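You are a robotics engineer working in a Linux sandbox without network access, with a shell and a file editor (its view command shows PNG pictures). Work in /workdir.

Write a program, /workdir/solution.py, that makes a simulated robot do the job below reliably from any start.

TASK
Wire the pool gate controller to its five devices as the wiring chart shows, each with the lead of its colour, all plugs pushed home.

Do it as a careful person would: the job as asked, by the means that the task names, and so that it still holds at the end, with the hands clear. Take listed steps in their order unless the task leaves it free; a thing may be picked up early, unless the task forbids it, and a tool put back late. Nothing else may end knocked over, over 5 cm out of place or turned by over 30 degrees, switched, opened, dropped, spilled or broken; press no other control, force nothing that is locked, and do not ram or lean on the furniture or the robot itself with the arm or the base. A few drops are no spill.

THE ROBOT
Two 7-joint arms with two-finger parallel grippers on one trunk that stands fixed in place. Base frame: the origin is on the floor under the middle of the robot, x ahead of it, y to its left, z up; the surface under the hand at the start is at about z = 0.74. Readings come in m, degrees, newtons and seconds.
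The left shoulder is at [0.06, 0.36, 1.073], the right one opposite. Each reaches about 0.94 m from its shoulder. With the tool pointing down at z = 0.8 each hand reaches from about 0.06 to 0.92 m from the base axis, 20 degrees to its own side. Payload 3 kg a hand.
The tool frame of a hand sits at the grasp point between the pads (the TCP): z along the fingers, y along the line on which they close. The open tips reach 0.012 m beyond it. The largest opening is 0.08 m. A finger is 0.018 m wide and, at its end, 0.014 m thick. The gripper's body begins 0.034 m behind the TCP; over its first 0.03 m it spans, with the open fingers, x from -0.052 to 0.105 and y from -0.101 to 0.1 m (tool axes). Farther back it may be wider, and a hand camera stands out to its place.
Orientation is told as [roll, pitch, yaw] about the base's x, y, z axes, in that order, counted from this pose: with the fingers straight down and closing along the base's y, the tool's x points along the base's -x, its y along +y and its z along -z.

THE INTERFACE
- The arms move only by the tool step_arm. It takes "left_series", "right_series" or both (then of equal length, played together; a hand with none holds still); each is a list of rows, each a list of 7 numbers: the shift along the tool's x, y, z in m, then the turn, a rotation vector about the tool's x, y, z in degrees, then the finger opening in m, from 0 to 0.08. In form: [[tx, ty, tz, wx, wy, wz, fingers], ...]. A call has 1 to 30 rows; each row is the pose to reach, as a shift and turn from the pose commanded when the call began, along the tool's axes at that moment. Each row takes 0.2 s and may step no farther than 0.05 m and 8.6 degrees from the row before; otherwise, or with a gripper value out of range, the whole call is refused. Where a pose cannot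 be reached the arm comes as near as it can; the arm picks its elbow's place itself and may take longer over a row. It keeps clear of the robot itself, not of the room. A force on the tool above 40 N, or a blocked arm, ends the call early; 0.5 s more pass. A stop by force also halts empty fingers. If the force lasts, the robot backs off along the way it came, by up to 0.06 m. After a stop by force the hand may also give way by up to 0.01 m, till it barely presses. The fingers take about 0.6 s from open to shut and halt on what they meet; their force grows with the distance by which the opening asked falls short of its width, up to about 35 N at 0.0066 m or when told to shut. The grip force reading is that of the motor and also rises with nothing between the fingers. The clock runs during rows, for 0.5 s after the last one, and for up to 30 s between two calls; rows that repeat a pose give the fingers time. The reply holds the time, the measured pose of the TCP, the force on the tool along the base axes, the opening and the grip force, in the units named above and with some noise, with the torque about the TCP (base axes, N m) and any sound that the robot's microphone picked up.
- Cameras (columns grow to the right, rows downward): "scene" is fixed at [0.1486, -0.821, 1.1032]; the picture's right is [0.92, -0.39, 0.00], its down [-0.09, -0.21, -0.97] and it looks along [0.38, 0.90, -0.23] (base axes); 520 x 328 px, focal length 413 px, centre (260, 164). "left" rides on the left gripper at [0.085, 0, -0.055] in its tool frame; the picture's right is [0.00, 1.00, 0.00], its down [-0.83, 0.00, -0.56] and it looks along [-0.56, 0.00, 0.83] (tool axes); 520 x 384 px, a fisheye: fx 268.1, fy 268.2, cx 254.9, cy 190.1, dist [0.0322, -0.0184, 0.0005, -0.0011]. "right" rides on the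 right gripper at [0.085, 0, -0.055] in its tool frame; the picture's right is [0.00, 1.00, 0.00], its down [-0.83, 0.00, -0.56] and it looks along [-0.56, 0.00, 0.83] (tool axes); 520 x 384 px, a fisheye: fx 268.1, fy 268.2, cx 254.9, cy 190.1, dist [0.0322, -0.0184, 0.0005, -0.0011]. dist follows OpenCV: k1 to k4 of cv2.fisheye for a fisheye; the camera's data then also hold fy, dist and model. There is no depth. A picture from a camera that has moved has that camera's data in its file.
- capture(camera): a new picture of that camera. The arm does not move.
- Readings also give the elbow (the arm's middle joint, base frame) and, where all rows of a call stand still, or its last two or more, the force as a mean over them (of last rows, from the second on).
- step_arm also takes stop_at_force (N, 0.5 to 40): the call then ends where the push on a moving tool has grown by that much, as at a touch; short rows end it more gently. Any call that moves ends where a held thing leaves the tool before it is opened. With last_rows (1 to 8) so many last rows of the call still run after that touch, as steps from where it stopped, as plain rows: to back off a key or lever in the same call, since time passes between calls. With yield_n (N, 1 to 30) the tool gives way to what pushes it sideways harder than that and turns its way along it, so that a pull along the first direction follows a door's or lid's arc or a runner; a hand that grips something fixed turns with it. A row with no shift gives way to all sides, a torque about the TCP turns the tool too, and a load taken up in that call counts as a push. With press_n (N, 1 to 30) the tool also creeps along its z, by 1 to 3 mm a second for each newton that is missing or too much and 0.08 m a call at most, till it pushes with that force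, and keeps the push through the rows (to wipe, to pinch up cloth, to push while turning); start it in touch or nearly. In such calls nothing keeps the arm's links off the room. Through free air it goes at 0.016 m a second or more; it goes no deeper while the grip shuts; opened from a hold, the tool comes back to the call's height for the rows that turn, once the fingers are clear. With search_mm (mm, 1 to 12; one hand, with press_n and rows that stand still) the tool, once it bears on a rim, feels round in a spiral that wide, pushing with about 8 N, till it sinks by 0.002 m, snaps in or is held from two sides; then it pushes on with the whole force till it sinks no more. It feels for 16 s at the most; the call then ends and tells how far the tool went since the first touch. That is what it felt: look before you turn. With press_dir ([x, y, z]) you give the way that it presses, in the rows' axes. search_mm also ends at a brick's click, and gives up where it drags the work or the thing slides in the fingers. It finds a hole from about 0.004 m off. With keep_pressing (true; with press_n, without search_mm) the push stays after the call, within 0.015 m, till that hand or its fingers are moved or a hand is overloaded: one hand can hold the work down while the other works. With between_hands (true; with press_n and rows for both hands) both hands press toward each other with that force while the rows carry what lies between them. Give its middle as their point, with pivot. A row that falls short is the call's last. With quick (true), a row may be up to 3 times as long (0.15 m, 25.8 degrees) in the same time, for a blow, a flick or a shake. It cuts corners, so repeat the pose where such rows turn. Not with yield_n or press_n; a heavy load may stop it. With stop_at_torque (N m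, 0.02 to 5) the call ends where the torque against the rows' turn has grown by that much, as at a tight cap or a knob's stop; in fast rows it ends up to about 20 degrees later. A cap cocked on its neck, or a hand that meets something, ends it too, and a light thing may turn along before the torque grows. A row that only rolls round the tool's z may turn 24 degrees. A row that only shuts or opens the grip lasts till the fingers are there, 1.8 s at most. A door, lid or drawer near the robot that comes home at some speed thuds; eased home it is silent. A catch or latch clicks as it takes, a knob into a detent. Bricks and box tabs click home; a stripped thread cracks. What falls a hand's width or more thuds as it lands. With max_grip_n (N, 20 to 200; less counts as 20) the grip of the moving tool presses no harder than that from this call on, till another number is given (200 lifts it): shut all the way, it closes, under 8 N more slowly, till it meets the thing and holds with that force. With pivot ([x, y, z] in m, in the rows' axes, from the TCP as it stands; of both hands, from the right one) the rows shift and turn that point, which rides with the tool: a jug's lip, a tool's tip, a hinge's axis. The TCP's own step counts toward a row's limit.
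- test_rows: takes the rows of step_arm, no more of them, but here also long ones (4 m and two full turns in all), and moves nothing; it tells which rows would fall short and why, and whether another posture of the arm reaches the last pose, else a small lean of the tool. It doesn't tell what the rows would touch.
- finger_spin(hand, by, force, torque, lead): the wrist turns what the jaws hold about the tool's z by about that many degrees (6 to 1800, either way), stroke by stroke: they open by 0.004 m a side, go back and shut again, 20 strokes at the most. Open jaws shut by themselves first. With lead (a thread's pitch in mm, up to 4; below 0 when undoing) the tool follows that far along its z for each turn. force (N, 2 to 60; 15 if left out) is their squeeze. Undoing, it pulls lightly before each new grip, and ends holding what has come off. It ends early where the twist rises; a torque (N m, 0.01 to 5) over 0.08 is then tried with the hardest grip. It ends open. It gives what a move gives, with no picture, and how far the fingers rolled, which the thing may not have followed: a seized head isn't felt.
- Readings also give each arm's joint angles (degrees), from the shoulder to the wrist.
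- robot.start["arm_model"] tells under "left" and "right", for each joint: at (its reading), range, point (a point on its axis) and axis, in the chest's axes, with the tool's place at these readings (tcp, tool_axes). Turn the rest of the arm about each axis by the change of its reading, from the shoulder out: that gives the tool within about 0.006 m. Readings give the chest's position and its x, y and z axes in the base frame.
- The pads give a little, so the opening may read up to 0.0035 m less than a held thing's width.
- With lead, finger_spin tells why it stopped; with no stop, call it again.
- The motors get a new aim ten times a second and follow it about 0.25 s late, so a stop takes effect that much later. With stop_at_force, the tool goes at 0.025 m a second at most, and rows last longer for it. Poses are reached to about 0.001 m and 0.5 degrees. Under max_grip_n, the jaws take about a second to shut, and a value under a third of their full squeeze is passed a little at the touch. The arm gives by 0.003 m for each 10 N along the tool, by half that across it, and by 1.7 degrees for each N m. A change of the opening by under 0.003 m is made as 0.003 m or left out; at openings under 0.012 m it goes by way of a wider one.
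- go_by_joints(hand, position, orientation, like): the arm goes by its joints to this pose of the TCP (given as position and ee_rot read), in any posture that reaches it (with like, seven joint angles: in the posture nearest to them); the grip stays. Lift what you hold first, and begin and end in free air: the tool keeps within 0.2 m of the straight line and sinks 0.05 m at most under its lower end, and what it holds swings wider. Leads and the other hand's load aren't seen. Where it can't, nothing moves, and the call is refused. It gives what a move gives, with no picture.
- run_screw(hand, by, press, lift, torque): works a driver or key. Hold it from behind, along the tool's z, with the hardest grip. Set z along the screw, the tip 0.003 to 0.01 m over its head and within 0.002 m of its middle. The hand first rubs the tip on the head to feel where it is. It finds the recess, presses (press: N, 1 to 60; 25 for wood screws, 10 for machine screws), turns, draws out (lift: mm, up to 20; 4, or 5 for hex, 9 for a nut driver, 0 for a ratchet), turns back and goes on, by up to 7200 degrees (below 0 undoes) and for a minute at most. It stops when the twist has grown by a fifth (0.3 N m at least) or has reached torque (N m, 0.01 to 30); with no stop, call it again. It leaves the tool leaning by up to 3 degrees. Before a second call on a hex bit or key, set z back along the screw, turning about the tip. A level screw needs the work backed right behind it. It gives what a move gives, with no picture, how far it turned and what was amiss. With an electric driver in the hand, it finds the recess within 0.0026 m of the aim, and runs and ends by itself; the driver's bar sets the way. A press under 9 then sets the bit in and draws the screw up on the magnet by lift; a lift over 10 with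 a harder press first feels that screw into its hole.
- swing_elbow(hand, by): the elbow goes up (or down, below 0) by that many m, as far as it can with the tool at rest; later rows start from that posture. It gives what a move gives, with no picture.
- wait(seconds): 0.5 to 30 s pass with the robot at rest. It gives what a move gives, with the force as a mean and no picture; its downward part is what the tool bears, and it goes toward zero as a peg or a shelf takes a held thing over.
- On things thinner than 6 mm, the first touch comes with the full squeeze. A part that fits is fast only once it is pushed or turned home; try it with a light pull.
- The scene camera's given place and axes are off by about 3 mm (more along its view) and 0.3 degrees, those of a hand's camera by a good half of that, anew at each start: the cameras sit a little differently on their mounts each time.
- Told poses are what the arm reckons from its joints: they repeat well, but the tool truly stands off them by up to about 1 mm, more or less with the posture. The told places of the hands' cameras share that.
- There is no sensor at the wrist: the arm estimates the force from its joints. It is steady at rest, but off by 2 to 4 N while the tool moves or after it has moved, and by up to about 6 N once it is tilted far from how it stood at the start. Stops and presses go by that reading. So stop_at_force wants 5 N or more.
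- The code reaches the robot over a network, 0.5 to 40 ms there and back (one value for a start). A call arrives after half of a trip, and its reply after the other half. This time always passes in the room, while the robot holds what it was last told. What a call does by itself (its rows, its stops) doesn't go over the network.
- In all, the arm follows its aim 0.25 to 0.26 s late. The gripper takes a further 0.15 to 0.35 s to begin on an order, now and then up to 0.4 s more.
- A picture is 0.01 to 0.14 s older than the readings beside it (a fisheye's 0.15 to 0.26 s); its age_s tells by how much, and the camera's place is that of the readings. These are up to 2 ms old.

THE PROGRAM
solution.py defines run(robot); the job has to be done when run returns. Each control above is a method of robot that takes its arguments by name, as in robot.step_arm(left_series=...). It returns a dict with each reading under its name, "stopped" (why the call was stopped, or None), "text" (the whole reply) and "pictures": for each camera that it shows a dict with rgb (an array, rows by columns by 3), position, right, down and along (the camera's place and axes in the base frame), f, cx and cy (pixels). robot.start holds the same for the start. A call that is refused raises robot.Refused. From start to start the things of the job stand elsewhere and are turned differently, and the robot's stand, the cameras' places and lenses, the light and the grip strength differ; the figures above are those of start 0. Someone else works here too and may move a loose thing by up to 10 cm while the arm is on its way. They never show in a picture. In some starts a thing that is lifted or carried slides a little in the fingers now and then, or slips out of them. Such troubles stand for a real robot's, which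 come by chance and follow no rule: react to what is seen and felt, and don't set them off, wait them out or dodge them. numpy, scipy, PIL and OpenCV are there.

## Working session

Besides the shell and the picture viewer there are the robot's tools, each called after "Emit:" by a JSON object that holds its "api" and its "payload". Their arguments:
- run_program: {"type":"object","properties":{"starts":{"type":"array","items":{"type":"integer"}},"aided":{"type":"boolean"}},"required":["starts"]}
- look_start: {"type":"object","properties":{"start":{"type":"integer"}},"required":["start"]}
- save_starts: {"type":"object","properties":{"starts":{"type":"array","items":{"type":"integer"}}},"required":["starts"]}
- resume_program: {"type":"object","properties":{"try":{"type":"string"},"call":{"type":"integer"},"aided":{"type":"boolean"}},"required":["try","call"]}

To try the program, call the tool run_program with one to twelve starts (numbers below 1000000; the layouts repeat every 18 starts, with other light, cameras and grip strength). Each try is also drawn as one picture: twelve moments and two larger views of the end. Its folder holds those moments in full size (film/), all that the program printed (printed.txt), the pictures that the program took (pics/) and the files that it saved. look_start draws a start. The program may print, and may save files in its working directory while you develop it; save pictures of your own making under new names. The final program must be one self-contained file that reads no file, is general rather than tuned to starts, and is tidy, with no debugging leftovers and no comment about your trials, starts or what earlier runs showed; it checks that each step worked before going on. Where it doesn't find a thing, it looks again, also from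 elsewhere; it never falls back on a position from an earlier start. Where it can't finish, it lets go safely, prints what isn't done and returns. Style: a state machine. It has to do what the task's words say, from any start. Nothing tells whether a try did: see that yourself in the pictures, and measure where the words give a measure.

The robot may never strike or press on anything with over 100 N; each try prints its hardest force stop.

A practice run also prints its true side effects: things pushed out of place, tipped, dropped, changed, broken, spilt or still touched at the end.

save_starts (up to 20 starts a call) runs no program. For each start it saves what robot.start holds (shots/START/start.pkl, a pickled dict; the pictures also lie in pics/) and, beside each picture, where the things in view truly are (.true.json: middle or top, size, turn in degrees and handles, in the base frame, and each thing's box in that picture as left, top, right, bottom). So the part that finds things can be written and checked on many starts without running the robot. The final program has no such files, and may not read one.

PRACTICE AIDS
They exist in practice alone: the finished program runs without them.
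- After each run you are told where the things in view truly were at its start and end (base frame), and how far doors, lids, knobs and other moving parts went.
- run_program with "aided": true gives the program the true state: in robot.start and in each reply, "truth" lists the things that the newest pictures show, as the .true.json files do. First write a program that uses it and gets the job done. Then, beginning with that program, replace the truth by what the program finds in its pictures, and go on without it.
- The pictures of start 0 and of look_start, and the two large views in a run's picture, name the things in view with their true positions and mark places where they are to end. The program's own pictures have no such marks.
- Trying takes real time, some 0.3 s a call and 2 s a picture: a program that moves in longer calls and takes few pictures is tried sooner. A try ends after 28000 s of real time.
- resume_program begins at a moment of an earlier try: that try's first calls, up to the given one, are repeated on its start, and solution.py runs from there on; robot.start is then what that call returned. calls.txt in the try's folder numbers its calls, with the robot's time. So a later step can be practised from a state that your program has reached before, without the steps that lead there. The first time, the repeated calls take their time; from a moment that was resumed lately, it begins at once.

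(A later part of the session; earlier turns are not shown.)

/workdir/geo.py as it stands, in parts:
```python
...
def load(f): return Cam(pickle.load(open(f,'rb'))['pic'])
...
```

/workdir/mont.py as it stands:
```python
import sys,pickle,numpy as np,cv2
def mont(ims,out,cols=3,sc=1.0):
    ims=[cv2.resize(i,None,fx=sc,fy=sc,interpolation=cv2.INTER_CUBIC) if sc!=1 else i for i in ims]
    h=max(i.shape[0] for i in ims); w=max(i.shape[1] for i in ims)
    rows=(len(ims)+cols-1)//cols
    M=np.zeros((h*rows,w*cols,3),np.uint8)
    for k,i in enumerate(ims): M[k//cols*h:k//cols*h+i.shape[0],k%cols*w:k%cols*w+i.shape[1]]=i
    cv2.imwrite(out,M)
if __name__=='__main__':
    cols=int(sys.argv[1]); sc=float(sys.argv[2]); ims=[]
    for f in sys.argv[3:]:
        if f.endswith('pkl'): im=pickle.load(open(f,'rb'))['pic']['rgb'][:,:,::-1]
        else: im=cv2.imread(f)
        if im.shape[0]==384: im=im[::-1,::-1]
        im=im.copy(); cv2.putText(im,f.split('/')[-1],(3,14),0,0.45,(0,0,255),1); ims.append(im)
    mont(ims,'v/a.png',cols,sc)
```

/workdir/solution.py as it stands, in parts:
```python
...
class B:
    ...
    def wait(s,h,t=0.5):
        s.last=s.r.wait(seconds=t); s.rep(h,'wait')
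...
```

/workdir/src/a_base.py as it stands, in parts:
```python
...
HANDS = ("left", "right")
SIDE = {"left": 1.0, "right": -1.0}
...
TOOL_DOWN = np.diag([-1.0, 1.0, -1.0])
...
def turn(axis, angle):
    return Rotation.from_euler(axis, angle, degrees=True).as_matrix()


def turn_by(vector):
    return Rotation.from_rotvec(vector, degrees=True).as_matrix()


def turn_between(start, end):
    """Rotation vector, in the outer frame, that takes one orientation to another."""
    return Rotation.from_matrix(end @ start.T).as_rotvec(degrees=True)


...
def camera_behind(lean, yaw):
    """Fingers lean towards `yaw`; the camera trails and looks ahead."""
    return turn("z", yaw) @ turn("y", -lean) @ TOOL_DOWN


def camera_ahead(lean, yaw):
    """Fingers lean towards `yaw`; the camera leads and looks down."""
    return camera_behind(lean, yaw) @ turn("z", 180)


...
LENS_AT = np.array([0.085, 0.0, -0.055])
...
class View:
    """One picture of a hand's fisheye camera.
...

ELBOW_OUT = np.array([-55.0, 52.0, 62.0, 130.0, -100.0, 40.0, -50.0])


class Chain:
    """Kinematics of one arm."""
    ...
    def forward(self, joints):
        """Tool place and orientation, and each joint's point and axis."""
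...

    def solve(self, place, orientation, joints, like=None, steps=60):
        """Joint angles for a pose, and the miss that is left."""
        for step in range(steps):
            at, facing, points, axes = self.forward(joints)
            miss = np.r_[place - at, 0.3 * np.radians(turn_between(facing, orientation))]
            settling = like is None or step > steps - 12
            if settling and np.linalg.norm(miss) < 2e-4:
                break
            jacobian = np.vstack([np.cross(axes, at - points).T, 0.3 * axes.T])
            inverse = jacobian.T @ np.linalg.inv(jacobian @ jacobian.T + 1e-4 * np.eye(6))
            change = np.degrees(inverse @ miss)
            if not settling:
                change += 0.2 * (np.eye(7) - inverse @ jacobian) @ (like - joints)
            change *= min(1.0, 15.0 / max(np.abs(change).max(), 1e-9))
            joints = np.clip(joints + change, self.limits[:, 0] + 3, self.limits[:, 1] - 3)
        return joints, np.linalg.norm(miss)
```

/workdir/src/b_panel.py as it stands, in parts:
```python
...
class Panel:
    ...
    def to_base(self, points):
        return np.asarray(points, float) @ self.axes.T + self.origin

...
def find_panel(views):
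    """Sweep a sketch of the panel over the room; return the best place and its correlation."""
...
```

```bash
cd /workdir; cat > src/c_arm.py <<'E'


class Arm:
    """Moves one hand and keeps track of the pose last commanded."""

    def __init__(self, robot, hand):
        self.robot, self.hand, self.side = robot, hand, SIDE[hand]
        self.chain = Chain(robot.start, hand)
        self.reply, self.mount = robot.start, np.zeros(6)
        self.opening = min(0.08, self.read("grip_width"))
        self.place, self.facing = self.measured()

    def read(self, name):
        return self.reply[f"{self.hand}_{name}"]

    def measured(self):
        return np.array(self.read("position")), turn("xyz", self.read("ee_rot")) @ TOOL_DOWN

    def posture(self, place, facing):
        """Elbow-out joint angles for a pose, or None if it is out of reach."""
        joints, miss = self.chain.solve(place, facing, ELBOW_OUT, ELBOW_OUT)
        return joints if miss < 0.001 else None

    def swing(self, place, facing, joints=None):
        """Go to a pose in free air by the joints."""
        joints = self.posture(place, facing) if joints is None else joints
        angles = Rotation.from_matrix(facing @ TOOL_DOWN).as_euler("xyz", degrees=True)
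        self.reply = self.robot.go_by_joints(
            hand=self.hand, position=np.asarray(place, float).tolist(), orientation=angles.tolist(),
            like=(ELBOW_OUT if joints is None else joints).tolist())
        return self._arrived(np.array(place, float), facing)

    def glide(self, *poses, stride=0.04, twist=7.0, opening=None, hold=0, **options):
        """Go straight through (place, orientation) poses; tell whether the last was reached."""
        self.opening = self.opening if opening is None else opening
        path = [(self.place, self.facing)]
        for place, facing in poses:
            begin, first = path[-1]
            shift, spin = place - begin, turn_between(first, facing)
            count = int(np.ceil(max(np.linalg.norm(shift) / stride, np.linalg.norm(spin) / twist, 1)))
            path += [(begin + shift * k / count, turn_by(spin * k / count) @ first) for k in range(1, count + 1)]
        path = path[1:] + path[-1:] * hold
        for part in (path[k:k + 30] for k in range(0, len(path), 30)):
            rows = [np.r_[(place - self.place) @ self.facing, turn_between(self.facing, facing) @ self.facing,
                          self.opening].tolist() for place, facing in part]
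            self.reply = self.robot.step_arm(**{f"{self.hand}_series": rows}, **options)
            if not self._arrived(*part[-1], pressed="press_n" in options):
                return False
        return True

    def shift(self, by, **options):
        return self.glide((self.place + by, self.facing), **options)

    def grip(self, opening):
        self.glide(opening=opening, hold=2)
        return self.read("grip_width")

    def _arrived(self, place, facing, pressed=False):
        at, now = self.measured()
        there = (not self.reply["stopped"] and np.linalg.norm(at - place) < 0.004
                 and np.linalg.norm(turn_between(now, facing)) < 3)
        self.place, self.facing = (place, facing) if there and not pressed else (at, now)
        return there

    def look(self):
        self.robot.wait(seconds=0.5)
        self.reply = self.robot.capture(camera=self.hand)
        return View(self.reply["pictures"][self.hand], self.hand, self.read("grip_width"), self.mount)


def pose_for_camera(eye, lean, yaw):
    """Tool pose that puts the camera at `eye`."""
    facing = camera_ahead(lean, yaw)
    return eye - facing @ LENS_AT, facing
E
cat > dev.py <<'E'


# ---- development harness
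import pickle, time as _time
class Spy:
    def __init__(s, robot):
        s.r = robot; s.start = robot.start; s.Refused = robot.Refused; s.n = 0; s.log = open('log.txt', 'w'); s.tag = ''
    def __getattr__(s, name):
        f = getattr(s.r, name)
        def g(**kw):
            t = _time.time()
            try: r = f(**kw)
            except s.Refused as e:
                print(s.n, name, 'REFUSED', e, file=s.log, flush=True); raise
            s.n += 1
            h = kw.get('hand') or kw.get('camera') or ('left' if 'left_series' in kw else 'right' if 'right_series' in kw else None)
            if name == 'capture':
                pickle.dump(dict(pic=dict(r['pictures'][h]), hand=h, tag=s.tag, read={k: v for k, v in r.items() if k != 'pictures'}), open(f'{s.n:03d}.pkl', 'wb'))
                print(s.n, name, h, f'{_time.time()-t:.1f}s', file=s.log, flush=True)
            elif h and name != 'test_rows':
                extra = [l for l in r['text'].split('\n') if not l.startswith(('left', 'right', 'clock', 'chest'))]
                print(s.n, f"t={r['clock']:.0f}", name[:4], h, r[h+'_position'], r[h+'_ee_rot'], 'F', r[h+'_force'], 'w', r[h+'_grip_width'], np.round(r[h+'_joint angles']).astype(int).tolist(), r['stopped'] or '', extra or '', f'{_time.time()-t:.1f}s', file=s.log, flush=True)
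            return r
        return g
E
cat > e1.py <<'E'
def run(robot):
    robot=Spy(robot)
    A={h:Arm(robot,h) for h in HANDS}
    V=[]
    for h,a in A.items():
        a.glide((np.array([0.38,0.22*a.side,1.07]),camera_behind(12,0)))
    V=[a.look() for a in A.values()]
    P,sc=find_panel(V); print(P.origin,P.yaw,sc)
    if sc<0.3: return
    for h,a in A.items(): a.swing(np.array([0.36,0.42*a.side,1.05]),camera_ahead(34,0))
    for h,a in A.items():
        s=a.side
        for d,y,z,lean in [(0.13,0.36,0.27,34),(0.13,0.12,0.27,34),(0.17,0.02,0.22,75),(0.17,0.27,0.22,75)]:
            a.swing(*pose_for_camera(P.to_base([-d,y*s,z]),lean,0)); a.look()
        a.swing(np.array([0.36,0.42*a.side,1.05]),camera_ahead(34,0))
E
cat src/a_base.py src/b_panel.py src/c_arm.py dev.py e1.py > solution.py
```

```text
(no output)
```

Emit:
{"api": "run_program", "payload": {"starts": [0]}}

```text
start 0: the program crashed; ended at 4 s after 4 calls; force stops 0; side effects: none; picture: runs/011_start0/film.png
truly, at the start (base frame, m): blue gate lead middle [0.571, 0.082, 0.743]; blue plug middle [0.593, 0.368, 0.747], turned -5.0 degrees; blue plug middle [0.548, -0.204, 0.748], turned 178.0 degrees; red gate lead middle [0.504, 0.004, 0.744]; red plug middle [0.542, 0.286, 0.747], turned -7.0 degrees; red plug middle [0.486, -0.281, 0.747], turned 170.0 degrees; green gate lead middle [0.377, 0.016, 0.743]; green plug middle [0.356, 0.304, 0.747], turned 4.0 degrees; green plug middle [0.399, -0.271, 0.747], turned -176.0 degrees; orange gate lead middle [0.53, 0.013, 0.743]; orange plug middle [0.455, 0.285, 0.747], turned 24.0 degrees; orange plug middle [0.567, -0.269, 0.747], turned -174.0 degrees; yellow gate lead middle [0.529, 0.202, 0.744];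 yellow plug middle [0.464, 0.479, 0.747], turned 16.0 degrees; yellow plug middle [0.587, -0.074, 0.747], turned 178.0 degrees
truly, at the end (base frame, m): blue gate lead middle [0.571, 0.082, 0.743]; blue plug middle [0.593, 0.368, 0.747], turned -5.0 degrees; blue plug middle [0.548, -0.204, 0.748], turned 178.0 degrees; red gate lead middle [0.504, 0.004, 0.744]; red plug middle [0.542, 0.286, 0.747], turned -7.0 degrees; red plug middle [0.486, -0.281, 0.747], turned 170.0 degrees; green gate lead middle [0.377, 0.016, 0.743]; green plug middle [0.356, 0.304, 0.747], turned 4.0 degrees; green plug middle [0.399, -0.271, 0.747], turned -176.0 degrees; orange gate lead middle [0.53, 0.013, 0.743]; orange plug middle [0.455, 0.285, 0.747], turned 24.0 degrees; orange plug middle [0.567, -0.269, 0.747], turned -174.0 degrees; yellow gate lead middle [0.529, 0.202, 0.744]; yellow plug middle [0.464, 0.479, 0.747], turned 16.0 degrees; yellow plug middle [0.587, -0.074, 0.747], turned 178.0 degrees
Traceback (most recent call last):
  File "solution.py", line 402, in run
    V=[a.look() for a in A.values()]
       ~~~~~~^^
  File "solution.py", line 365, in look
    return View(self.reply["pictures"][self.hand], self.hand, self.read("grip_width"), self.mount)
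                                                              ~~~~~~~~~^^^^^^^^^^^^^^
  File "solution.py", line 311, in read
    return self.reply[f"{self.hand}_{name}"]
           ~~~~~~~~~~^^^^^^^^^^^^^^^^^^^^^^^
KeyError: 'left_grip_width'
```

```bash
cd /workdir; python - <<'E'
import pickle
d=pickle.load(open('runs/011_start0/004.pkl','rb')); print(d['read']); print({k:v for k,v in d['pic'].items() if k!='rgb'})
E
cat runs/011_start0/log.txt
python - <<'E'
import re
s=open('/workdir/src/c_arm.py').read()
s=s.replace('''        self.robot.wait(seconds=0.5)
        self.reply = self.robot.capture(camera=self.hand)
        return View(self.reply["pictures"][self.hand], self.hand, self.read("grip_width"), self.mount)''','''        self.reply = self.robot.wait(seconds=0.5)
        picture = self.robot.capture(camera=self.hand)["pictures"][self.hand]
        return View(picture, self.hand, self.read("grip_width"), self.mount)''')
open('/workdir/src/c_arm.py','w').write(s)
s=open('/workdir/dev.py').read()
s=s.replace("read={k: v for k, v in r.items() if k != 'pictures'})","read=s.last, truth=r.get('truth'))").replace("            return r\n","            if name not in ('capture', 'test_rows'): s.last = {k: v for k, v in r.items() if k != 'pictures'}\n            return r\n").replace("s.tag = ''","s.tag = ''; s.last = {k: v for k, v in s.start.items() if k != 'pictures'}")
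open('/workdir/dev.py','w').write(s)
E
cat src/a_base.py src/b_panel.py src/c_arm.py dev.py e1.py > solution.py
```

```text
{'stopped': None, 'text': 'taken', 'taken': ''}
{'position': array([0.2867, 0.221 , 1.1059]), 'right': array([0.0035, 1.    , 0.001 ]), 'down': array([ 0.693 , -0.0032,  0.7209]), 'along': array([ 0.7209, -0.0018, -0.693 ]), 'f': 268.1, 'cx': 254.9, 'cy': 190.1, 'fy': 268.2, 'dist': array([ 0.0322, -0.0184,  0.0005, -0.0011]), 'model': 'fisheye', 'age_s': 0.204}
1 t=2 step left [0.3803, 0.2199, 1.0693] [0.1, -12.1, -0.1] F [-0.5, -1.4, -1.0] w 0.08 [13, -44, 13, 161, 5, 52, 20]   0.7s
2 t=3 step right [0.3797, -0.2201, 1.0693] [0.3, -12.0, 0.2] F [3.4, 1.1, 1.6] w 0.08 [16, -44, 9, 161, 2, 51, 22]   0.7s
4 capture left 1.1s
```

Emit:
{"api": "run_program", "payload": {"starts": [0], "aided": true}}

```text
start 0: the program crashed; ended at 16 s after 9 calls; force stops 0; side effects: none; picture: runs/012_start0/film.png
truly, at the start (base frame, m): blue gate lead middle [0.571, 0.082, 0.743]; blue plug middle [0.593, 0.368, 0.747], turned -5.0 degrees; blue plug middle [0.548, -0.204, 0.748], turned 178.0 degrees; red gate lead middle [0.504, 0.004, 0.744]; red plug middle [0.542, 0.286, 0.747], turned -7.0 degrees; red plug middle [0.486, -0.281, 0.747], turned 170.0 degrees; green gate lead middle [0.377, 0.016, 0.743]; green plug middle [0.356, 0.304, 0.747], turned 4.0 degrees; green plug middle [0.399, -0.271, 0.747], turned -176.0 degrees; orange gate lead middle [0.53, 0.013, 0.743]; orange plug middle [0.455, 0.285, 0.747], turned 24.0 degrees; orange plug middle [0.567, -0.269, 0.747], turned -174.0 degrees; yellow gate lead middle [0.529, 0.202, 0.744]; yellow plug middle [0.464, 0.479, 0.747], turned 16.0 degrees; yellow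 plug middle [0.587, -0.074, 0.747], turned 178.0 degrees
truly, at the end (base frame, m): blue gate lead middle [0.571, 0.082, 0.743]; blue plug middle [0.593, 0.368, 0.747], turned -5.0 degrees; blue plug middle [0.548, -0.204, 0.748], turned 178.0 degrees; red gate lead middle [0.504, 0.004, 0.744]; red plug middle [0.542, 0.286, 0.747], turned -7.0 degrees; red plug middle [0.486, -0.281, 0.747], turned 170.0 degrees; green gate lead middle [0.377, 0.016, 0.743]; green plug middle [0.356, 0.304, 0.747], turned 4.0 degrees; green plug middle [0.399, -0.271, 0.747], turned -176.0 degrees; orange gate lead middle [0.53, 0.013, 0.743]; orange plug middle [0.455, 0.285, 0.747], turned 24.0 degrees; orange plug middle [0.567, -0.269, 0.747], turned -174.0 degrees; yellow gate lead middle [0.529, 0.202, 0.744]; yellow plug middle [0.464, 0.479, 0.747], turned 16.0 degrees; yellow plug middle [0.587, -0.074, 0.747], turned 178.0 degrees
[0.61050783 0.04699742 0.74      ] 0.6000000000000001 0.5665816248228555
Traceback (most recent call last):
  File "solution.py", line 410, in run
    a.swing(*pose_for_camera(P.to_base([-d,y*s,z]),lean,0)); a.look()
    ~~~~~~~^^^^^^^^^^^^^^^^^^^^^^^^^^^^^^^^^^^^^^^^^^^^^^^^
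  File "solution.py", line 325, in swing
    self.reply = self.robot.go_by_joints(
                 ~~~~~~~~~~~~~~~~~~~~~~~^
  File "solution.py", line 383, in g
    try: r = f(**kw)
             ~^^^^^^
Refused: it found no way there; nothing moved
```

```bash
cd /workdir; cat runs/012_start0/log.txt; python - <<'E'
import pickle
exec(open('src/a_base.py').read()+open('src/c_arm.py').read())
s=pickle.load(open('shots/0/start.pkl','rb'))
for h in HANDS:
  C=Chain(s,h)
  for d,y,z,lean in [(0.13,0.36,0.27,34),(0.13,0.12,0.27,34),(0.17,0.02,0.22,75),(0.17,0.27,0.22,75)]:
    p,R=pose_for_camera(np.array([0.61-d,0.05+y*SIDE[h],0.74+z]),lean,0)
    q,e=C.solve(p,R,ELBOW_OUT,ELBOW_OUT); print(h,p.round(3),q.round(),round(e,4), C.forward(q)[2][[3,5]].round(2))
E
```

```text
1 t=2 step left [0.3803, 0.2199, 1.0693] [0.1, -12.1, -0.1] F [-0.5, -1.4, -1.0] w 0.08 [13, -44, 13, 161, 5, 52, 20]   0.6s
2 t=3 step right [0.3797, -0.2201, 1.0693] [0.3, -12.0, 0.2] F [3.4, 1.1, 1.6] w 0.08 [16, -44, 9, 161, 2, 51, 22]   0.7s
4 capture left 0.8s
6 capture right 0.8s
7 t=12 go_b left [0.3597, 0.4199, 1.0497] [0.0, 34.1, -180.0] F [0.7, -0.3, 0.2] w 0.08 [-31, -34, 0, 156, -148, -32, -54]   2.4s
8 t=16 go_b right [0.3602, -0.4198, 1.0501] [-0.2, 34.1, 180.0] F [0.7, 2.1, -1.1] w 0.08 [-30, -34, 0, 155, -148, -32, -53]   1.9s
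8 go_by_joints REFUSED it found no way there; nothing moved
left [0.44  0.41  0.917] [-128.   39.   97.  163. -114.   19. -108.] 0.0 [[0.01 0.56 1.33]
 [0.3  0.49 1.07]]
left [0.44  0.17  0.917] [ -78.   44.   99.  158. -106.   51.  -77.] 0.0002 [[0.18 0.55 1.31]
 [0.34 0.26 1.1 ]]
left [0.471 0.07  0.864] [ -18.   38.   62.  150. -141.   89.  -32.] 0.0002 [[0.3  0.36 1.3 ]
 [0.29 0.12 0.99]]
left [0.471 0.32  0.864] [ -46.   11.   50.  169. -161.   71.   -9.] 0.0754 [[0.18 0.39 1.37]
 [0.29 0.33 1.  ]]
right [ 0.44  -0.31   0.917] [-111.   49.  100.  166. -113.   39.  -97.] 0.0 [[ 0.05 -0.6   1.29]
 [ 0.32 -0.4   1.08]]
right [ 0.44  -0.07   0.917] [-52.  37.  91. 148. -98.  52. -69.] 0.0001 [[ 0.24 -0.46  1.33]
 [ 0.35 -0.15  1.11]]
right [0.471 0.03  0.864] [  -2.   46.   58.  137. -135.   92.  -37.] 0.0002 [[ 0.32 -0.3   1.26]
 [ 0.29 -0.02  0.99]]
right [ 0.471 -0.22   0.864] [ -48.   28.   66.  165. -160.   80.  -26.] 0.0002 [[ 0.24 -0.44  1.34]
 [ 0.29 -0.26  0.99]]
```

```bash
cd /workdir; python mont.py 2 1.3 runs/012_start0/004.pkl runs/012_start0/006.pkl; cat > t4.py <<'E'
import pickle
exec(open('src/a_base.py').read()+open('src/c_arm.py').read())
s=pickle.load(open('shots/0/start.pkl','rb'))
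C=Chain(s,'left')
C.limits=C.limits.copy(); C.limits[1,0]=5; C.limits[5,0]=5
def show(tag,p,R):
    q,e=C.solve(np.array(p),R,ELBOW_OUT,ELBOW_OUT); print(tag,np.round(p,2),q.round().astype(int),round(e*1000,1), C.forward(q)[2][3].round(2))
for x in (0.6,0.8):
  for y in (0.0,0.25,0.5):
    for yaw in (0,45,90):
        show(f'view{yaw}',*pose_for_camera(np.array([x-0.13,y,1.0]),34,yaw))
    f=camera_behind(-5,0); show('behind',np.array([x-0.2,y,1.0])-f@LENS_AT,f)
for x in (0.36,0.5,0.7):
  for y in (0.1,0.35,0.6):
    for yaw in (-45,0,45,90,135): show(f'grasp{yaw}',[x,y,0.757],camera_ahead(35,yaw))
E
python t4.py
```

```text
view0 [ 0.43 -0.    0.91] [-32  37  82 140 -95  56 -64] 0.1 [0.27 0.4  1.32]
view45 [ 0.44 -0.03  0.91] [ -9  43  72 120 -74  83 -36] 0.1 [0.3  0.32 1.29]
view90 [ 0.47 -0.04  0.91] [  3  53  64  95 -57 100  -9] 0.0 [0.33 0.27 1.23]
behind [0.48 0.   0.94] [-28  36  72 120 -37  58  65] 0.2 [0.28 0.39 1.31]
view0 [0.43 0.25 0.91] [ -97   47  100  165 -113   45  -85] 0.0 [0.11 0.59 1.3 ]
view45 [0.44 0.22 0.91] [-71  40  99 154 -87  71 -45] 0.1 [0.2  0.51 1.32]
view90 [0.47 0.21 0.91] [-46  31  79 134 -58  80 -20] 0.1 [0.24 0.43 1.33]
behind [0.48 0.25 0.94] [-82  39  96 142 -45  59  47] 0.2 [0.17 0.54 1.32]
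view0 [0.43 0.5  0.91] [-130   29   85  156 -119    8 -114] 34.7 [0.02 0.54 1.35]
view45 [0.44 0.47 0.91] [-123   49  100  163 -109   56  -74] 0.0 [0.   0.6  1.29]
view90 [0.47 0.46 0.91] [-96  37  94 147 -79  74 -38] 0.2 [0.12 0.55 1.33]
behind [0.48 0.5  0.94] [-111   45   95  140  -52   65   20] 0.2 [0.06 0.59 1.3 ]
view0 [ 0.63 -0.    0.91] [-23  51  66 111 -98  54 -86] 0.1 [0.34 0.4  1.24]
view45 [ 0.64 -0.03  0.91] [ -3  58  62  89 -85  85 -57] 0.0 [0.35 0.3  1.21]
view90 [ 0.67 -0.04  0.91] [ 27  79  61  28 -82 113 -43] 0.2 [0.31 0.15 1.09]
behind [0.68 0.   0.94] [-10  61  64  75 -50  79  52] 0.0 [0.36 0.34 1.2 ]
view0 [0.63 0.25 0.91] [ -59   39   68  130 -102   31  -95] 0.1 [0.24 0.51 1.3 ]
view45 [0.64 0.22 0.91] [-42  41  68 121 -87  65 -61] 0.1 [0.28 0.46 1.29]
view90 [0.67 0.21 0.91] [-24  52  61  95 -70  92 -34] 0.2 [0.34 0.4  1.24]
behind [0.68 0.25 0.94] [-43  47  65 101 -44  69  36] 0.1 [0.3  0.48 1.26]
view0 [0.63 0.5  0.91] [ -86   43   64  128  -94   17 -130] 0.0 [0.15 0.6  1.28]
view45 [0.64 0.47 0.91] [-71  34  64 127 -94  43 -76] 0.1 [0.2  0.53 1.31]
view90 [0.67 0.46 0.91] [-52  43  60 108 -76  76 -49] 0.1 [0.27 0.51 1.28]
behind [0.68 0.5  0.94] [-64  47  64  99 -45  70  14] 0.1 [0.24 0.56 1.26]
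grasp-45 [0.36 0.1  0.76] [ -40   51   56  151 -155   34  -76] 0.1 [0.31 0.49 1.24]
grasp0 [0.36 0.1  0.76] [ -28   48   62  154 -127   62  -42] 0.1 [0.32 0.42 1.26]
grasp45 [0.36 0.1  0.76] [-16  49  62 143 -94  76 -16] 0.1 [0.33 0.36 1.25]
grasp90 [0.36 0.1  0.76] [-13  53  59 130 -68  80   7] 0.1 [0.35 0.35 1.23]
grasp135 [0.36 0.1  0.76] [-19  55  57 126 -48  74  32] 0.2 [0.35 0.38 1.22]
grasp-45 [0.36 0.35 0.76] [ -92   53   48  152 -161    8 -119] 7.0 [0.11 0.65 1.22]
grasp0 [0.36 0.35 0.76] [ -83   39   56  166 -161   40  -55] 26.0 [0.16 0.59 1.29]
grasp45 [0.36 0.35 0.76] [ -63   33   60  166 -125   58  -23] 0.1 [0.22 0.51 1.31]
grasp90 [0.36 0.35 0.76] [-53  35  59 156 -88  65  -4] 0.1 [0.25 0.49 1.31]
grasp135 [0.36 0.35 0.76] [-53  38  55 147 -61  65  13] 0.1 [0.25 0.51 1.29]
grasp-45 [0.36 0.6  0.76] [ -91   40   25  125 -144    8 -147] 289.4 [0.09 0.62 1.27]
grasp0 [0.36 0.6  0.76] [-117   52   49  140 -161    8 -103] 16.7 [-0.01  0.64  1.22]
grasp45 [0.36 0.6  0.76] [ -98   32   47  152 -157   33  -42] 0.0 [0.09 0.58 1.31]
grasp90 [0.36 0.6  0.76] [ -81   28   43  152 -114   47  -25] 0.1 [0.15 0.55 1.32]
grasp135 [0.36 0.6  0.76] [-76  33  44 142 -77  59 -11] 0.1 [0.17 0.56 1.31]
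grasp-45 [0.5  0.1  0.76] [ -35   55   50  129 -143   19  -92] 0.1 [0.33 0.48 1.21]
grasp0 [0.5  0.1  0.76] [ -30   53   57  136 -127   52  -58] 0.1 [0.34 0.44 1.23]
grasp45 [0.5  0.1  0.76] [-18  54  57 127 -98  74 -32] 0.1 [0.35 0.38 1.22]
grasp90 [0.5  0.1  0.76] [-12  59  56 111 -72  85  -7] 0.2 [0.36 0.35 1.19]
grasp135 [0.5  0.1  0.76] [-14  64  55 101 -51  87  20] 0.2 [0.37 0.37 1.17]
grasp-45 [0.5  0.35 0.76] [ -67   52   44  130 -150    8 -113] 70.4 [0.23 0.6  1.22]
grasp0 [0.5  0.35 0.76] [ -67   45   52  144 -150   32  -65] 0.1 [0.22 0.57 1.26]
grasp45 [0.5  0.35 0.76] [ -55   42   55  145 -118   56  -38] 0.1 [0.26 0.52 1.28]
grasp90 [0.5  0.35 0.76] [-45  45  54 134 -85  70 -17] 0.1 [0.29 0.5  1.26]
grasp135 [0.5  0.35 0.76] [-43  50  52 122 -60  77   5] 0.1 [0.3  0.5  1.24]
grasp-45 [0.5  0.6  0.76] [-122   96   68  129  -85   50 -206] 106.1 [-0.04  0.66  1.01]
grasp0 [0.5  0.6  0.76] [ -88   52   44  123 -152    8  -92] 24.5 [0.12 0.64 1.22]
grasp45 [0.5  0.6  0.76] [ -80   41   44  135 -136   33  -55] 0.1 [0.16 0.6  1.27]
grasp90 [0.5  0.6  0.76] [ -69   41   45  132 -100   55  -36] 0.0 [0.2  0.57 1.27]
grasp135 [0.5  0.6  0.76] [-64  47  45 118 -71  72 -16] 0.1 [0.23 0.58 1.24]
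grasp-45 [0.7  0.1  0.76] [ -33   75   53   99  -99   19 -150] 0.0 [0.36 0.48 1.11]
grasp0 [0.7  0.1  0.76] [ -24   66   51  101 -116   42  -84] 0.1 [0.37 0.43 1.15]
grasp45 [0.7  0.1  0.76] [-13  68  53  92 -99  71 -55] 0.2 [0.38 0.36 1.15]
grasp90 [0.7  0.1  0.76] [  0  78  55  65 -81  95 -32] 0.0 [0.38 0.29 1.09]
grasp135 [0.7  0.1  0.76] [ 16  90  48  22 -58 110 -13] 18.4 [0.35 0.21 1.02]
grasp-45 [0.7  0.35 0.76] [ -67   83   61  109  -87   26 -189] 0.0 [0.25 0.63 1.07]
grasp0 [0.7  0.35 0.76] [ -48   59   44  109 -123   23  -92] 0.1 [0.31 0.54 1.19]
grasp45 [0.7  0.35 0.76] [ -41   58   49  110 -108   55  -60] 0.1 [0.32 0.51 1.19]
grasp90 [0.7  0.35 0.76] [-31  64  50  94 -85  80 -37] 0.1 [0.36 0.46 1.16]
grasp135 [0.7  0.35 0.76] [-25  74  52  69 -66  97 -12] 0.0 [0.38 0.43 1.11]
grasp-45 [0.7  0.6  0.76] [ -87   96   75   95  -77   49 -206] 102.9 [0.16 0.67 1.02]
grasp0 [0.7  0.6  0.76] [ -69   67   43   99  -98   11 -140] 0.0 [0.23 0.63 1.14]
grasp45 [0.7  0.6  0.76] [ -60   59   43  102 -112   37  -78] 0.1 [0.26 0.59 1.18]
grasp90 [0.7  0.6  0.76] [-51  62  46  93 -92  67 -52] 0.1 [0.3  0.56 1.17]
grasp135 [0.7  0.6  0.76] [-41  74  49  66 -74  92 -31] 0.0 [0.34 0.52 1.11]
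```

View /workdir/v/a.png

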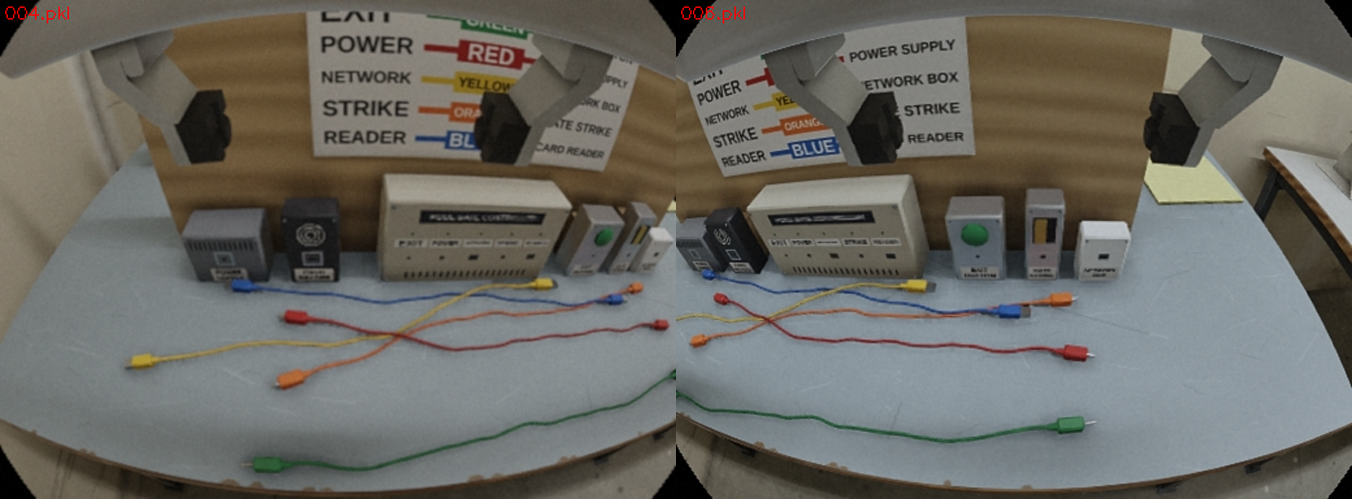

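```bash
cd /workdir; python - <<'E'
s=open('src/a_base.py').read()
a=s.index('    def solve(self')
s=s[:a]+'''    def solve(self, place, orientation, joints, low, high, like=None):
        """Joint angles within the limits for a pose, or None.  They are drawn towards `like`."""
        joints = np.clip(joints, low, high)
        for step in range(60):
            at, facing, points, axes = self.forward(joints)
            miss = np.r_[place - at, 0.3 * np.radians(turn_between(facing, orientation))]
            settling = like is None or step > 20
            if settling and np.linalg.norm(miss) < 3e-4:
                return joints
            jacobian, moving = np.vstack([np.cross(axes, at - points).T, 0.3 * axes.T]), np.ones(7)
            for _ in range(2):
                used = jacobian * moving
                inverse = used.T @ np.linalg.inv(used @ used.T + 1e-4 * np.eye(6))
                change = np.degrees(inverse @ miss)
                if not settling:
                    change += 0.3 * (np.diag(moving) - inverse @ used) @ (like - joints)
                moving *= ~((joints <= low) & (change < 0) | (joints >= high) & (change > 0))
            joints = np.clip(joints + change * min(1.0, 15.0 / max(np.abs(change).max(), 1e-9)), low, high)
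        return None
'''
s=s.replace('''ELBOW_OUT = np.array([-55.0, 52.0, 62.0, 130.0, -100.0, 40.0, -50.0])
''','''# All work is done in one family of postures, with the elbow out to the side.
ELBOW_OUT = np.array([-55.0, 52.0, 62.0, 130.0, -90.0, 55.0, -45.0])
WORK_LOW = np.array([-150.0, 15.0, -20.0, 25.0, -156.0, 12.0, -195.0])
WORK_HIGH = np.array([60.0, 92.0, 150.0, 167.0, 30.0, 160.0, 108.0])
''')
open('src/a_base.py','w').write(s)
s=open('src/c_arm.py').read()
a=s.index('    def posture(');b=s.index('    def glide(')
s=s[:a]+'''    def posture(self, place, facing):
        """Working joint angles for a pose, or None if it is out of reach."""
        for wrist in (0.0, 90.0, -90.0):
            joints = self.chain.solve(place, facing, ELBOW_OUT + np.eye(7)[6] * wrist, WORK_LOW, WORK_HIGH, ELBOW_OUT)
            if joints is not None:
                return joints
        return None

    def swing(self, place, facing, joints=None, splits=3):
        """Go to a pose in free air by the joints, keeping near the straight line."""
        joints = self.posture(place, facing) if joints is None else joints
        if joints is None:
            return False
        now, line = np.array(self.read("joint angles")), place - self.place
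        way = np.array([self.chain.forward(q)[0] for q in np.linspace(now, joints, 9)]) - self.place
        share = np.clip(way @ line / max(line @ line, 1e-9), 0, 1)
        if splits and np.linalg.norm(way - share[:, None] * line, axis=1).max() > 0.04:
            middle, (low, high) = self.place + line / 2, self.chain.limits.T
            between = self.chain.forward((now + joints) / 2)[1]
            halfway = self.chain.solve(middle, between, (now + joints) / 2, low + 4, high - 4)
            if halfway is not None:
                return (self.swing(middle, between, halfway, splits - 1)
                        and self.swing(place, facing, joints, splits - 1))
        angles = Rotation.from_matrix(facing @ TOOL_DOWN).as_euler("xyz", degrees=True)
        try:
            self.reply = self.robot.go_by_joints(hand=self.hand, position=place.tolist(),
                                                 orientation=angles.tolist(), like=joints.tolist())
        except self.robot.Refused:
            return self.glide((place, facing))
        return self._arrived(place, facing)

'''+s[b:]
a=s.index('def pose_for_camera')
s=s[:a]+'''def camera_at(eye, facing):
    """Tool pose that puts the camera at `eye`."""
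    return eye - facing @ LENS_AT, facing
'''
open('src/c_arm.py','w').write(s)
E
cat > e1.py <<'E'
def run(robot):
    robot=Spy(robot)
    A={h:Arm(robot,h) for h in HANDS}
    V=[]
    for h,a in A.items():
        a.glide((np.array([0.42,0.26*a.side,1.07]),camera_behind(8,0)))
    V=[a.look() for a in A.values()]
    P,sc=find_panel(V); print(P.origin,P.yaw,sc)
    if sc<0.3: return
    park=lambda a:print(a.swing(np.array([0.36,0.48*a.side,1.0]),camera_ahead(10,90*a.side)),end=' ')
    park(A['right'])
    for h,a in A.items():
        s=a.side
        for d,y,z,f in [(0.19,0.05,0.22,camera_behind(0,0)),(0.19,0.30,0.22,camera_behind(0,0)),(0.14,0.37,0.25,camera_ahead(34,90*s)),(0.14,0.15,0.25,camera_ahead(34,70*s))]:
            print(a.swing(*camera_at(P.to_base([-d,y*s,z]),f)),end=' '); a.look()
        park(a)
E
cat src/a_base.py src/b_panel.py src/c_arm.py dev.py e1.py > solution.py
```

```text
(no output)
```

Emit:
{"api": "run_program", "payload": {"starts": [0], "aided": true}}

```text
start 0: the program ran to its end; ended at 52 s after 38 calls; force stops 0; side effects: none; picture: runs/013_start0/film.png
truly, at the start (base frame, m): blue gate lead middle [0.571, 0.082, 0.743]; blue plug middle [0.593, 0.368, 0.747], turned -5.0 degrees; blue plug middle [0.548, -0.204, 0.748], turned 178.0 degrees; red gate lead middle [0.504, 0.004, 0.744]; red plug middle [0.542, 0.286, 0.747], turned -7.0 degrees; red plug middle [0.486, -0.281, 0.747], turned 170.0 degrees; green gate lead middle [0.377, 0.016, 0.743]; green plug middle [0.356, 0.304, 0.747], turned 4.0 degrees; green plug middle [0.399, -0.271, 0.747], turned -176.0 degrees; orange gate lead middle [0.53, 0.013, 0.743]; orange plug middle [0.455, 0.285, 0.747], turned 24.0 degrees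; orange plug middle [0.567, -0.269, 0.747], turned -174.0 degrees; yellow gate lead middle [0.529, 0.202, 0.744]; yellow plug middle [0.464, 0.479, 0.747], turned 16.0 degrees; yellow plug middle [0.587, -0.074, 0.747], turned 178.0 degrees
truly, at the end (base frame, m): blue gate lead middle [0.571, 0.082, 0.743]; blue plug middle [0.593, 0.368, 0.747], turned -5.0 degrees; blue plug middle [0.548, -0.204, 0.748], turned 178.0 degrees; red gate lead middle [0.504, 0.004, 0.744]; red plug middle [0.542, 0.286, 0.747], turned -7.0 degrees; red plug middle [0.486, -0.281, 0.747], turned 170.0 degrees; green gate lead middle [0.377, 0.016, 0.743]; green plug middle [0.356, 0.304, 0.747], turned 4.0 degrees; green plug middle [0.399, -0.271, 0.747], turned -176.0 degrees; orange gate lead middle [0.53, 0.013, 0.743]; orange plug middle [0.455, 0.285, 0.747], turned 24.0 degrees; orange plug middle [0.567, -0.269, 0.747], turned -174.0 degrees; yellow gate lead middle [0.529, 0.202, 0.744]; yellow plug middle [0.464, 0.479, 0.747], turned 16.0 degrees; yellow plug middle [0.587, -0.074, 0.747], turned 178.0 degrees
[0.60647641 0.04999726 0.74      ] 0.6000000000000001 0.621833837432166
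True True True True True True True True True True True
```

```bash
cd /workdir; cut -c1-200 runs/013_start0/log.txt; python mont.py 3 1.0 $(ls runs/013_start0/*.pkl | tail -8)
```

```text
1 t=1 step left [0.42, 0.2606, 1.0692] [-0.2, -8.1, -0.2] F [2.0, -1.6, -0.3] w 0.08 [9, -36, 7, 155, 3, 53, 13]   0.5s
2 t=3 step right [0.4204, -0.2602, 1.0702] [0.1, -7.9, -0.1] F [0.9, 1.3, 0.2] w 0.08 [12, -36, 4, 155, 0, 53, 15]   0.8s
4 capture left 1.4s
6 capture right 1.1s
7 t=12 go_b right [0.3899, -0.3705, 1.0352] [37.7, 43.5, 76.5] F [1.5, 2.6, 0.3] w 0.08 [-70, -7, 78, 129, -13, 104, -54]   2.1s
8 t=14 go_b right [0.3744, -0.4248, 1.0177] [44.0, 19.4, 96.0] F [2.0, 2.8, 1.4] w 0.08 [-97, 36, 104, 134, -35, 110, -57]   1.1s
9 t=16 go_b right [0.3598, -0.4799, 0.9996] [-0.2, 10.0, 90.2] F [0.9, 3.0, 0.1] w 0.08 [-129, 80, 119, 159, -68, 96, -57]   0.9s
10 t=17 go_b left [0.4605, 0.1795, 0.987] [19.6, 3.0, -0.6] F [-0.6, -0.9, 1.1] w 0.08 [-16, -8, 45, 137, -12, 61, 34]   0.9s
11 t=19 go_b left [0.501, 0.0992, 0.9055] [0.0, 0.0, -0.1] F [0.8, -0.1, -1.0] w 0.08 [-42, 30, 72, 132, -41, 46, 59]   1.0s
13 capture left 0.9s
14 t=22 go_b left [0.498, 0.3481, 0.9054] [-0.1, 0.0, -0.2] F [-0.3, -2.0, -1.1] w 0.08 [-92, 39, 90, 145, -54, 50, 39]   0.9s
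16 capture left 0.9s
17 t=26 go_b left [0.4625, 0.3789, 0.8969] [-0.2, 34.0, -90.2] F [0.4, -1.8, -1.8] w 0.08 [-83, 36, 92, 147, -74, 76, -30]   0.9s
19 capture left 0.8s
20 t=29 go_b left [0.4517, 0.1612, 0.8969] [-0.2, 34.3, -110.0] F [0.1, -2.6, -2.4] w 0.08 [-41, 33, 81, 137, -66, 77, -26]   0.8s
22 capture left 0.9s
23 t=33 go_b left [0.3601, 0.48, 1.0] [-0.2, 9.8, -90.1] F [0.8, -2.7, -0.8] w 0.08 [-128, 80, 119, 159, -68, 96, -57]   1.4s
24 t=35 go_b right [0.4308, -0.2407, 0.9523] [8.2, 6.3, 50.9] F [0.1, -1.1, 0.2] w 0.08 [-82, 60, 102, 144, -54, 77, 8]   0.9s
25 t=37 go_b right [0.5015, -0.0021, 0.9047] [-0.2, 0.1, 0.1] F [1.9, 1.0, 0.7] w 0.08 [-25, 40, 68, 120, -48, 54, 70]   1.2s
27 capture right 1.0s
28 t=40 go_b right [0.5046, -0.2525, 0.9049] [0.2, 0.0, 0.1] F [1.1, 0.7, -2.3] w 0.08 [-75, 33, 86, 142, -48, 47, 47]   0.9s
30 capture right 0.9s
31 t=44 go_b right [0.4699, -0.2817, 0.8966] [-0.3, 34.0, 89.9] F [1.4, 3.1, -0.1] w 0.08 [-61, 32, 84, 140, -65, 77, -23]   1.0s
33 capture right 1.1s
34 t=47 go_b right [0.4539, -0.0638, 0.8964] [-0.1, 34.0, 109.9] F [-1.1, 2.3, 1.0] w 0.08 [-19, 40, 72, 124, -65, 85, -22]   0.9s
36 capture right 0.9s
37 t=50 go_b right [0.4068, -0.2722, 0.9486] [13.1, 15.2, 106.2] F [0.1, 2.7, 0.2] w 0.08 [-79, 59, 105, 146, -60, 92, -38]   1.0s
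38 t=52 go_b right [0.3595, -0.4796, 1.0] [-0.2, 10.0, 90.1] F [1.4, 2.5, -0.7] w 0.08 [-128, 81, 119, 159, -68, 97, -57]   0.9s
```

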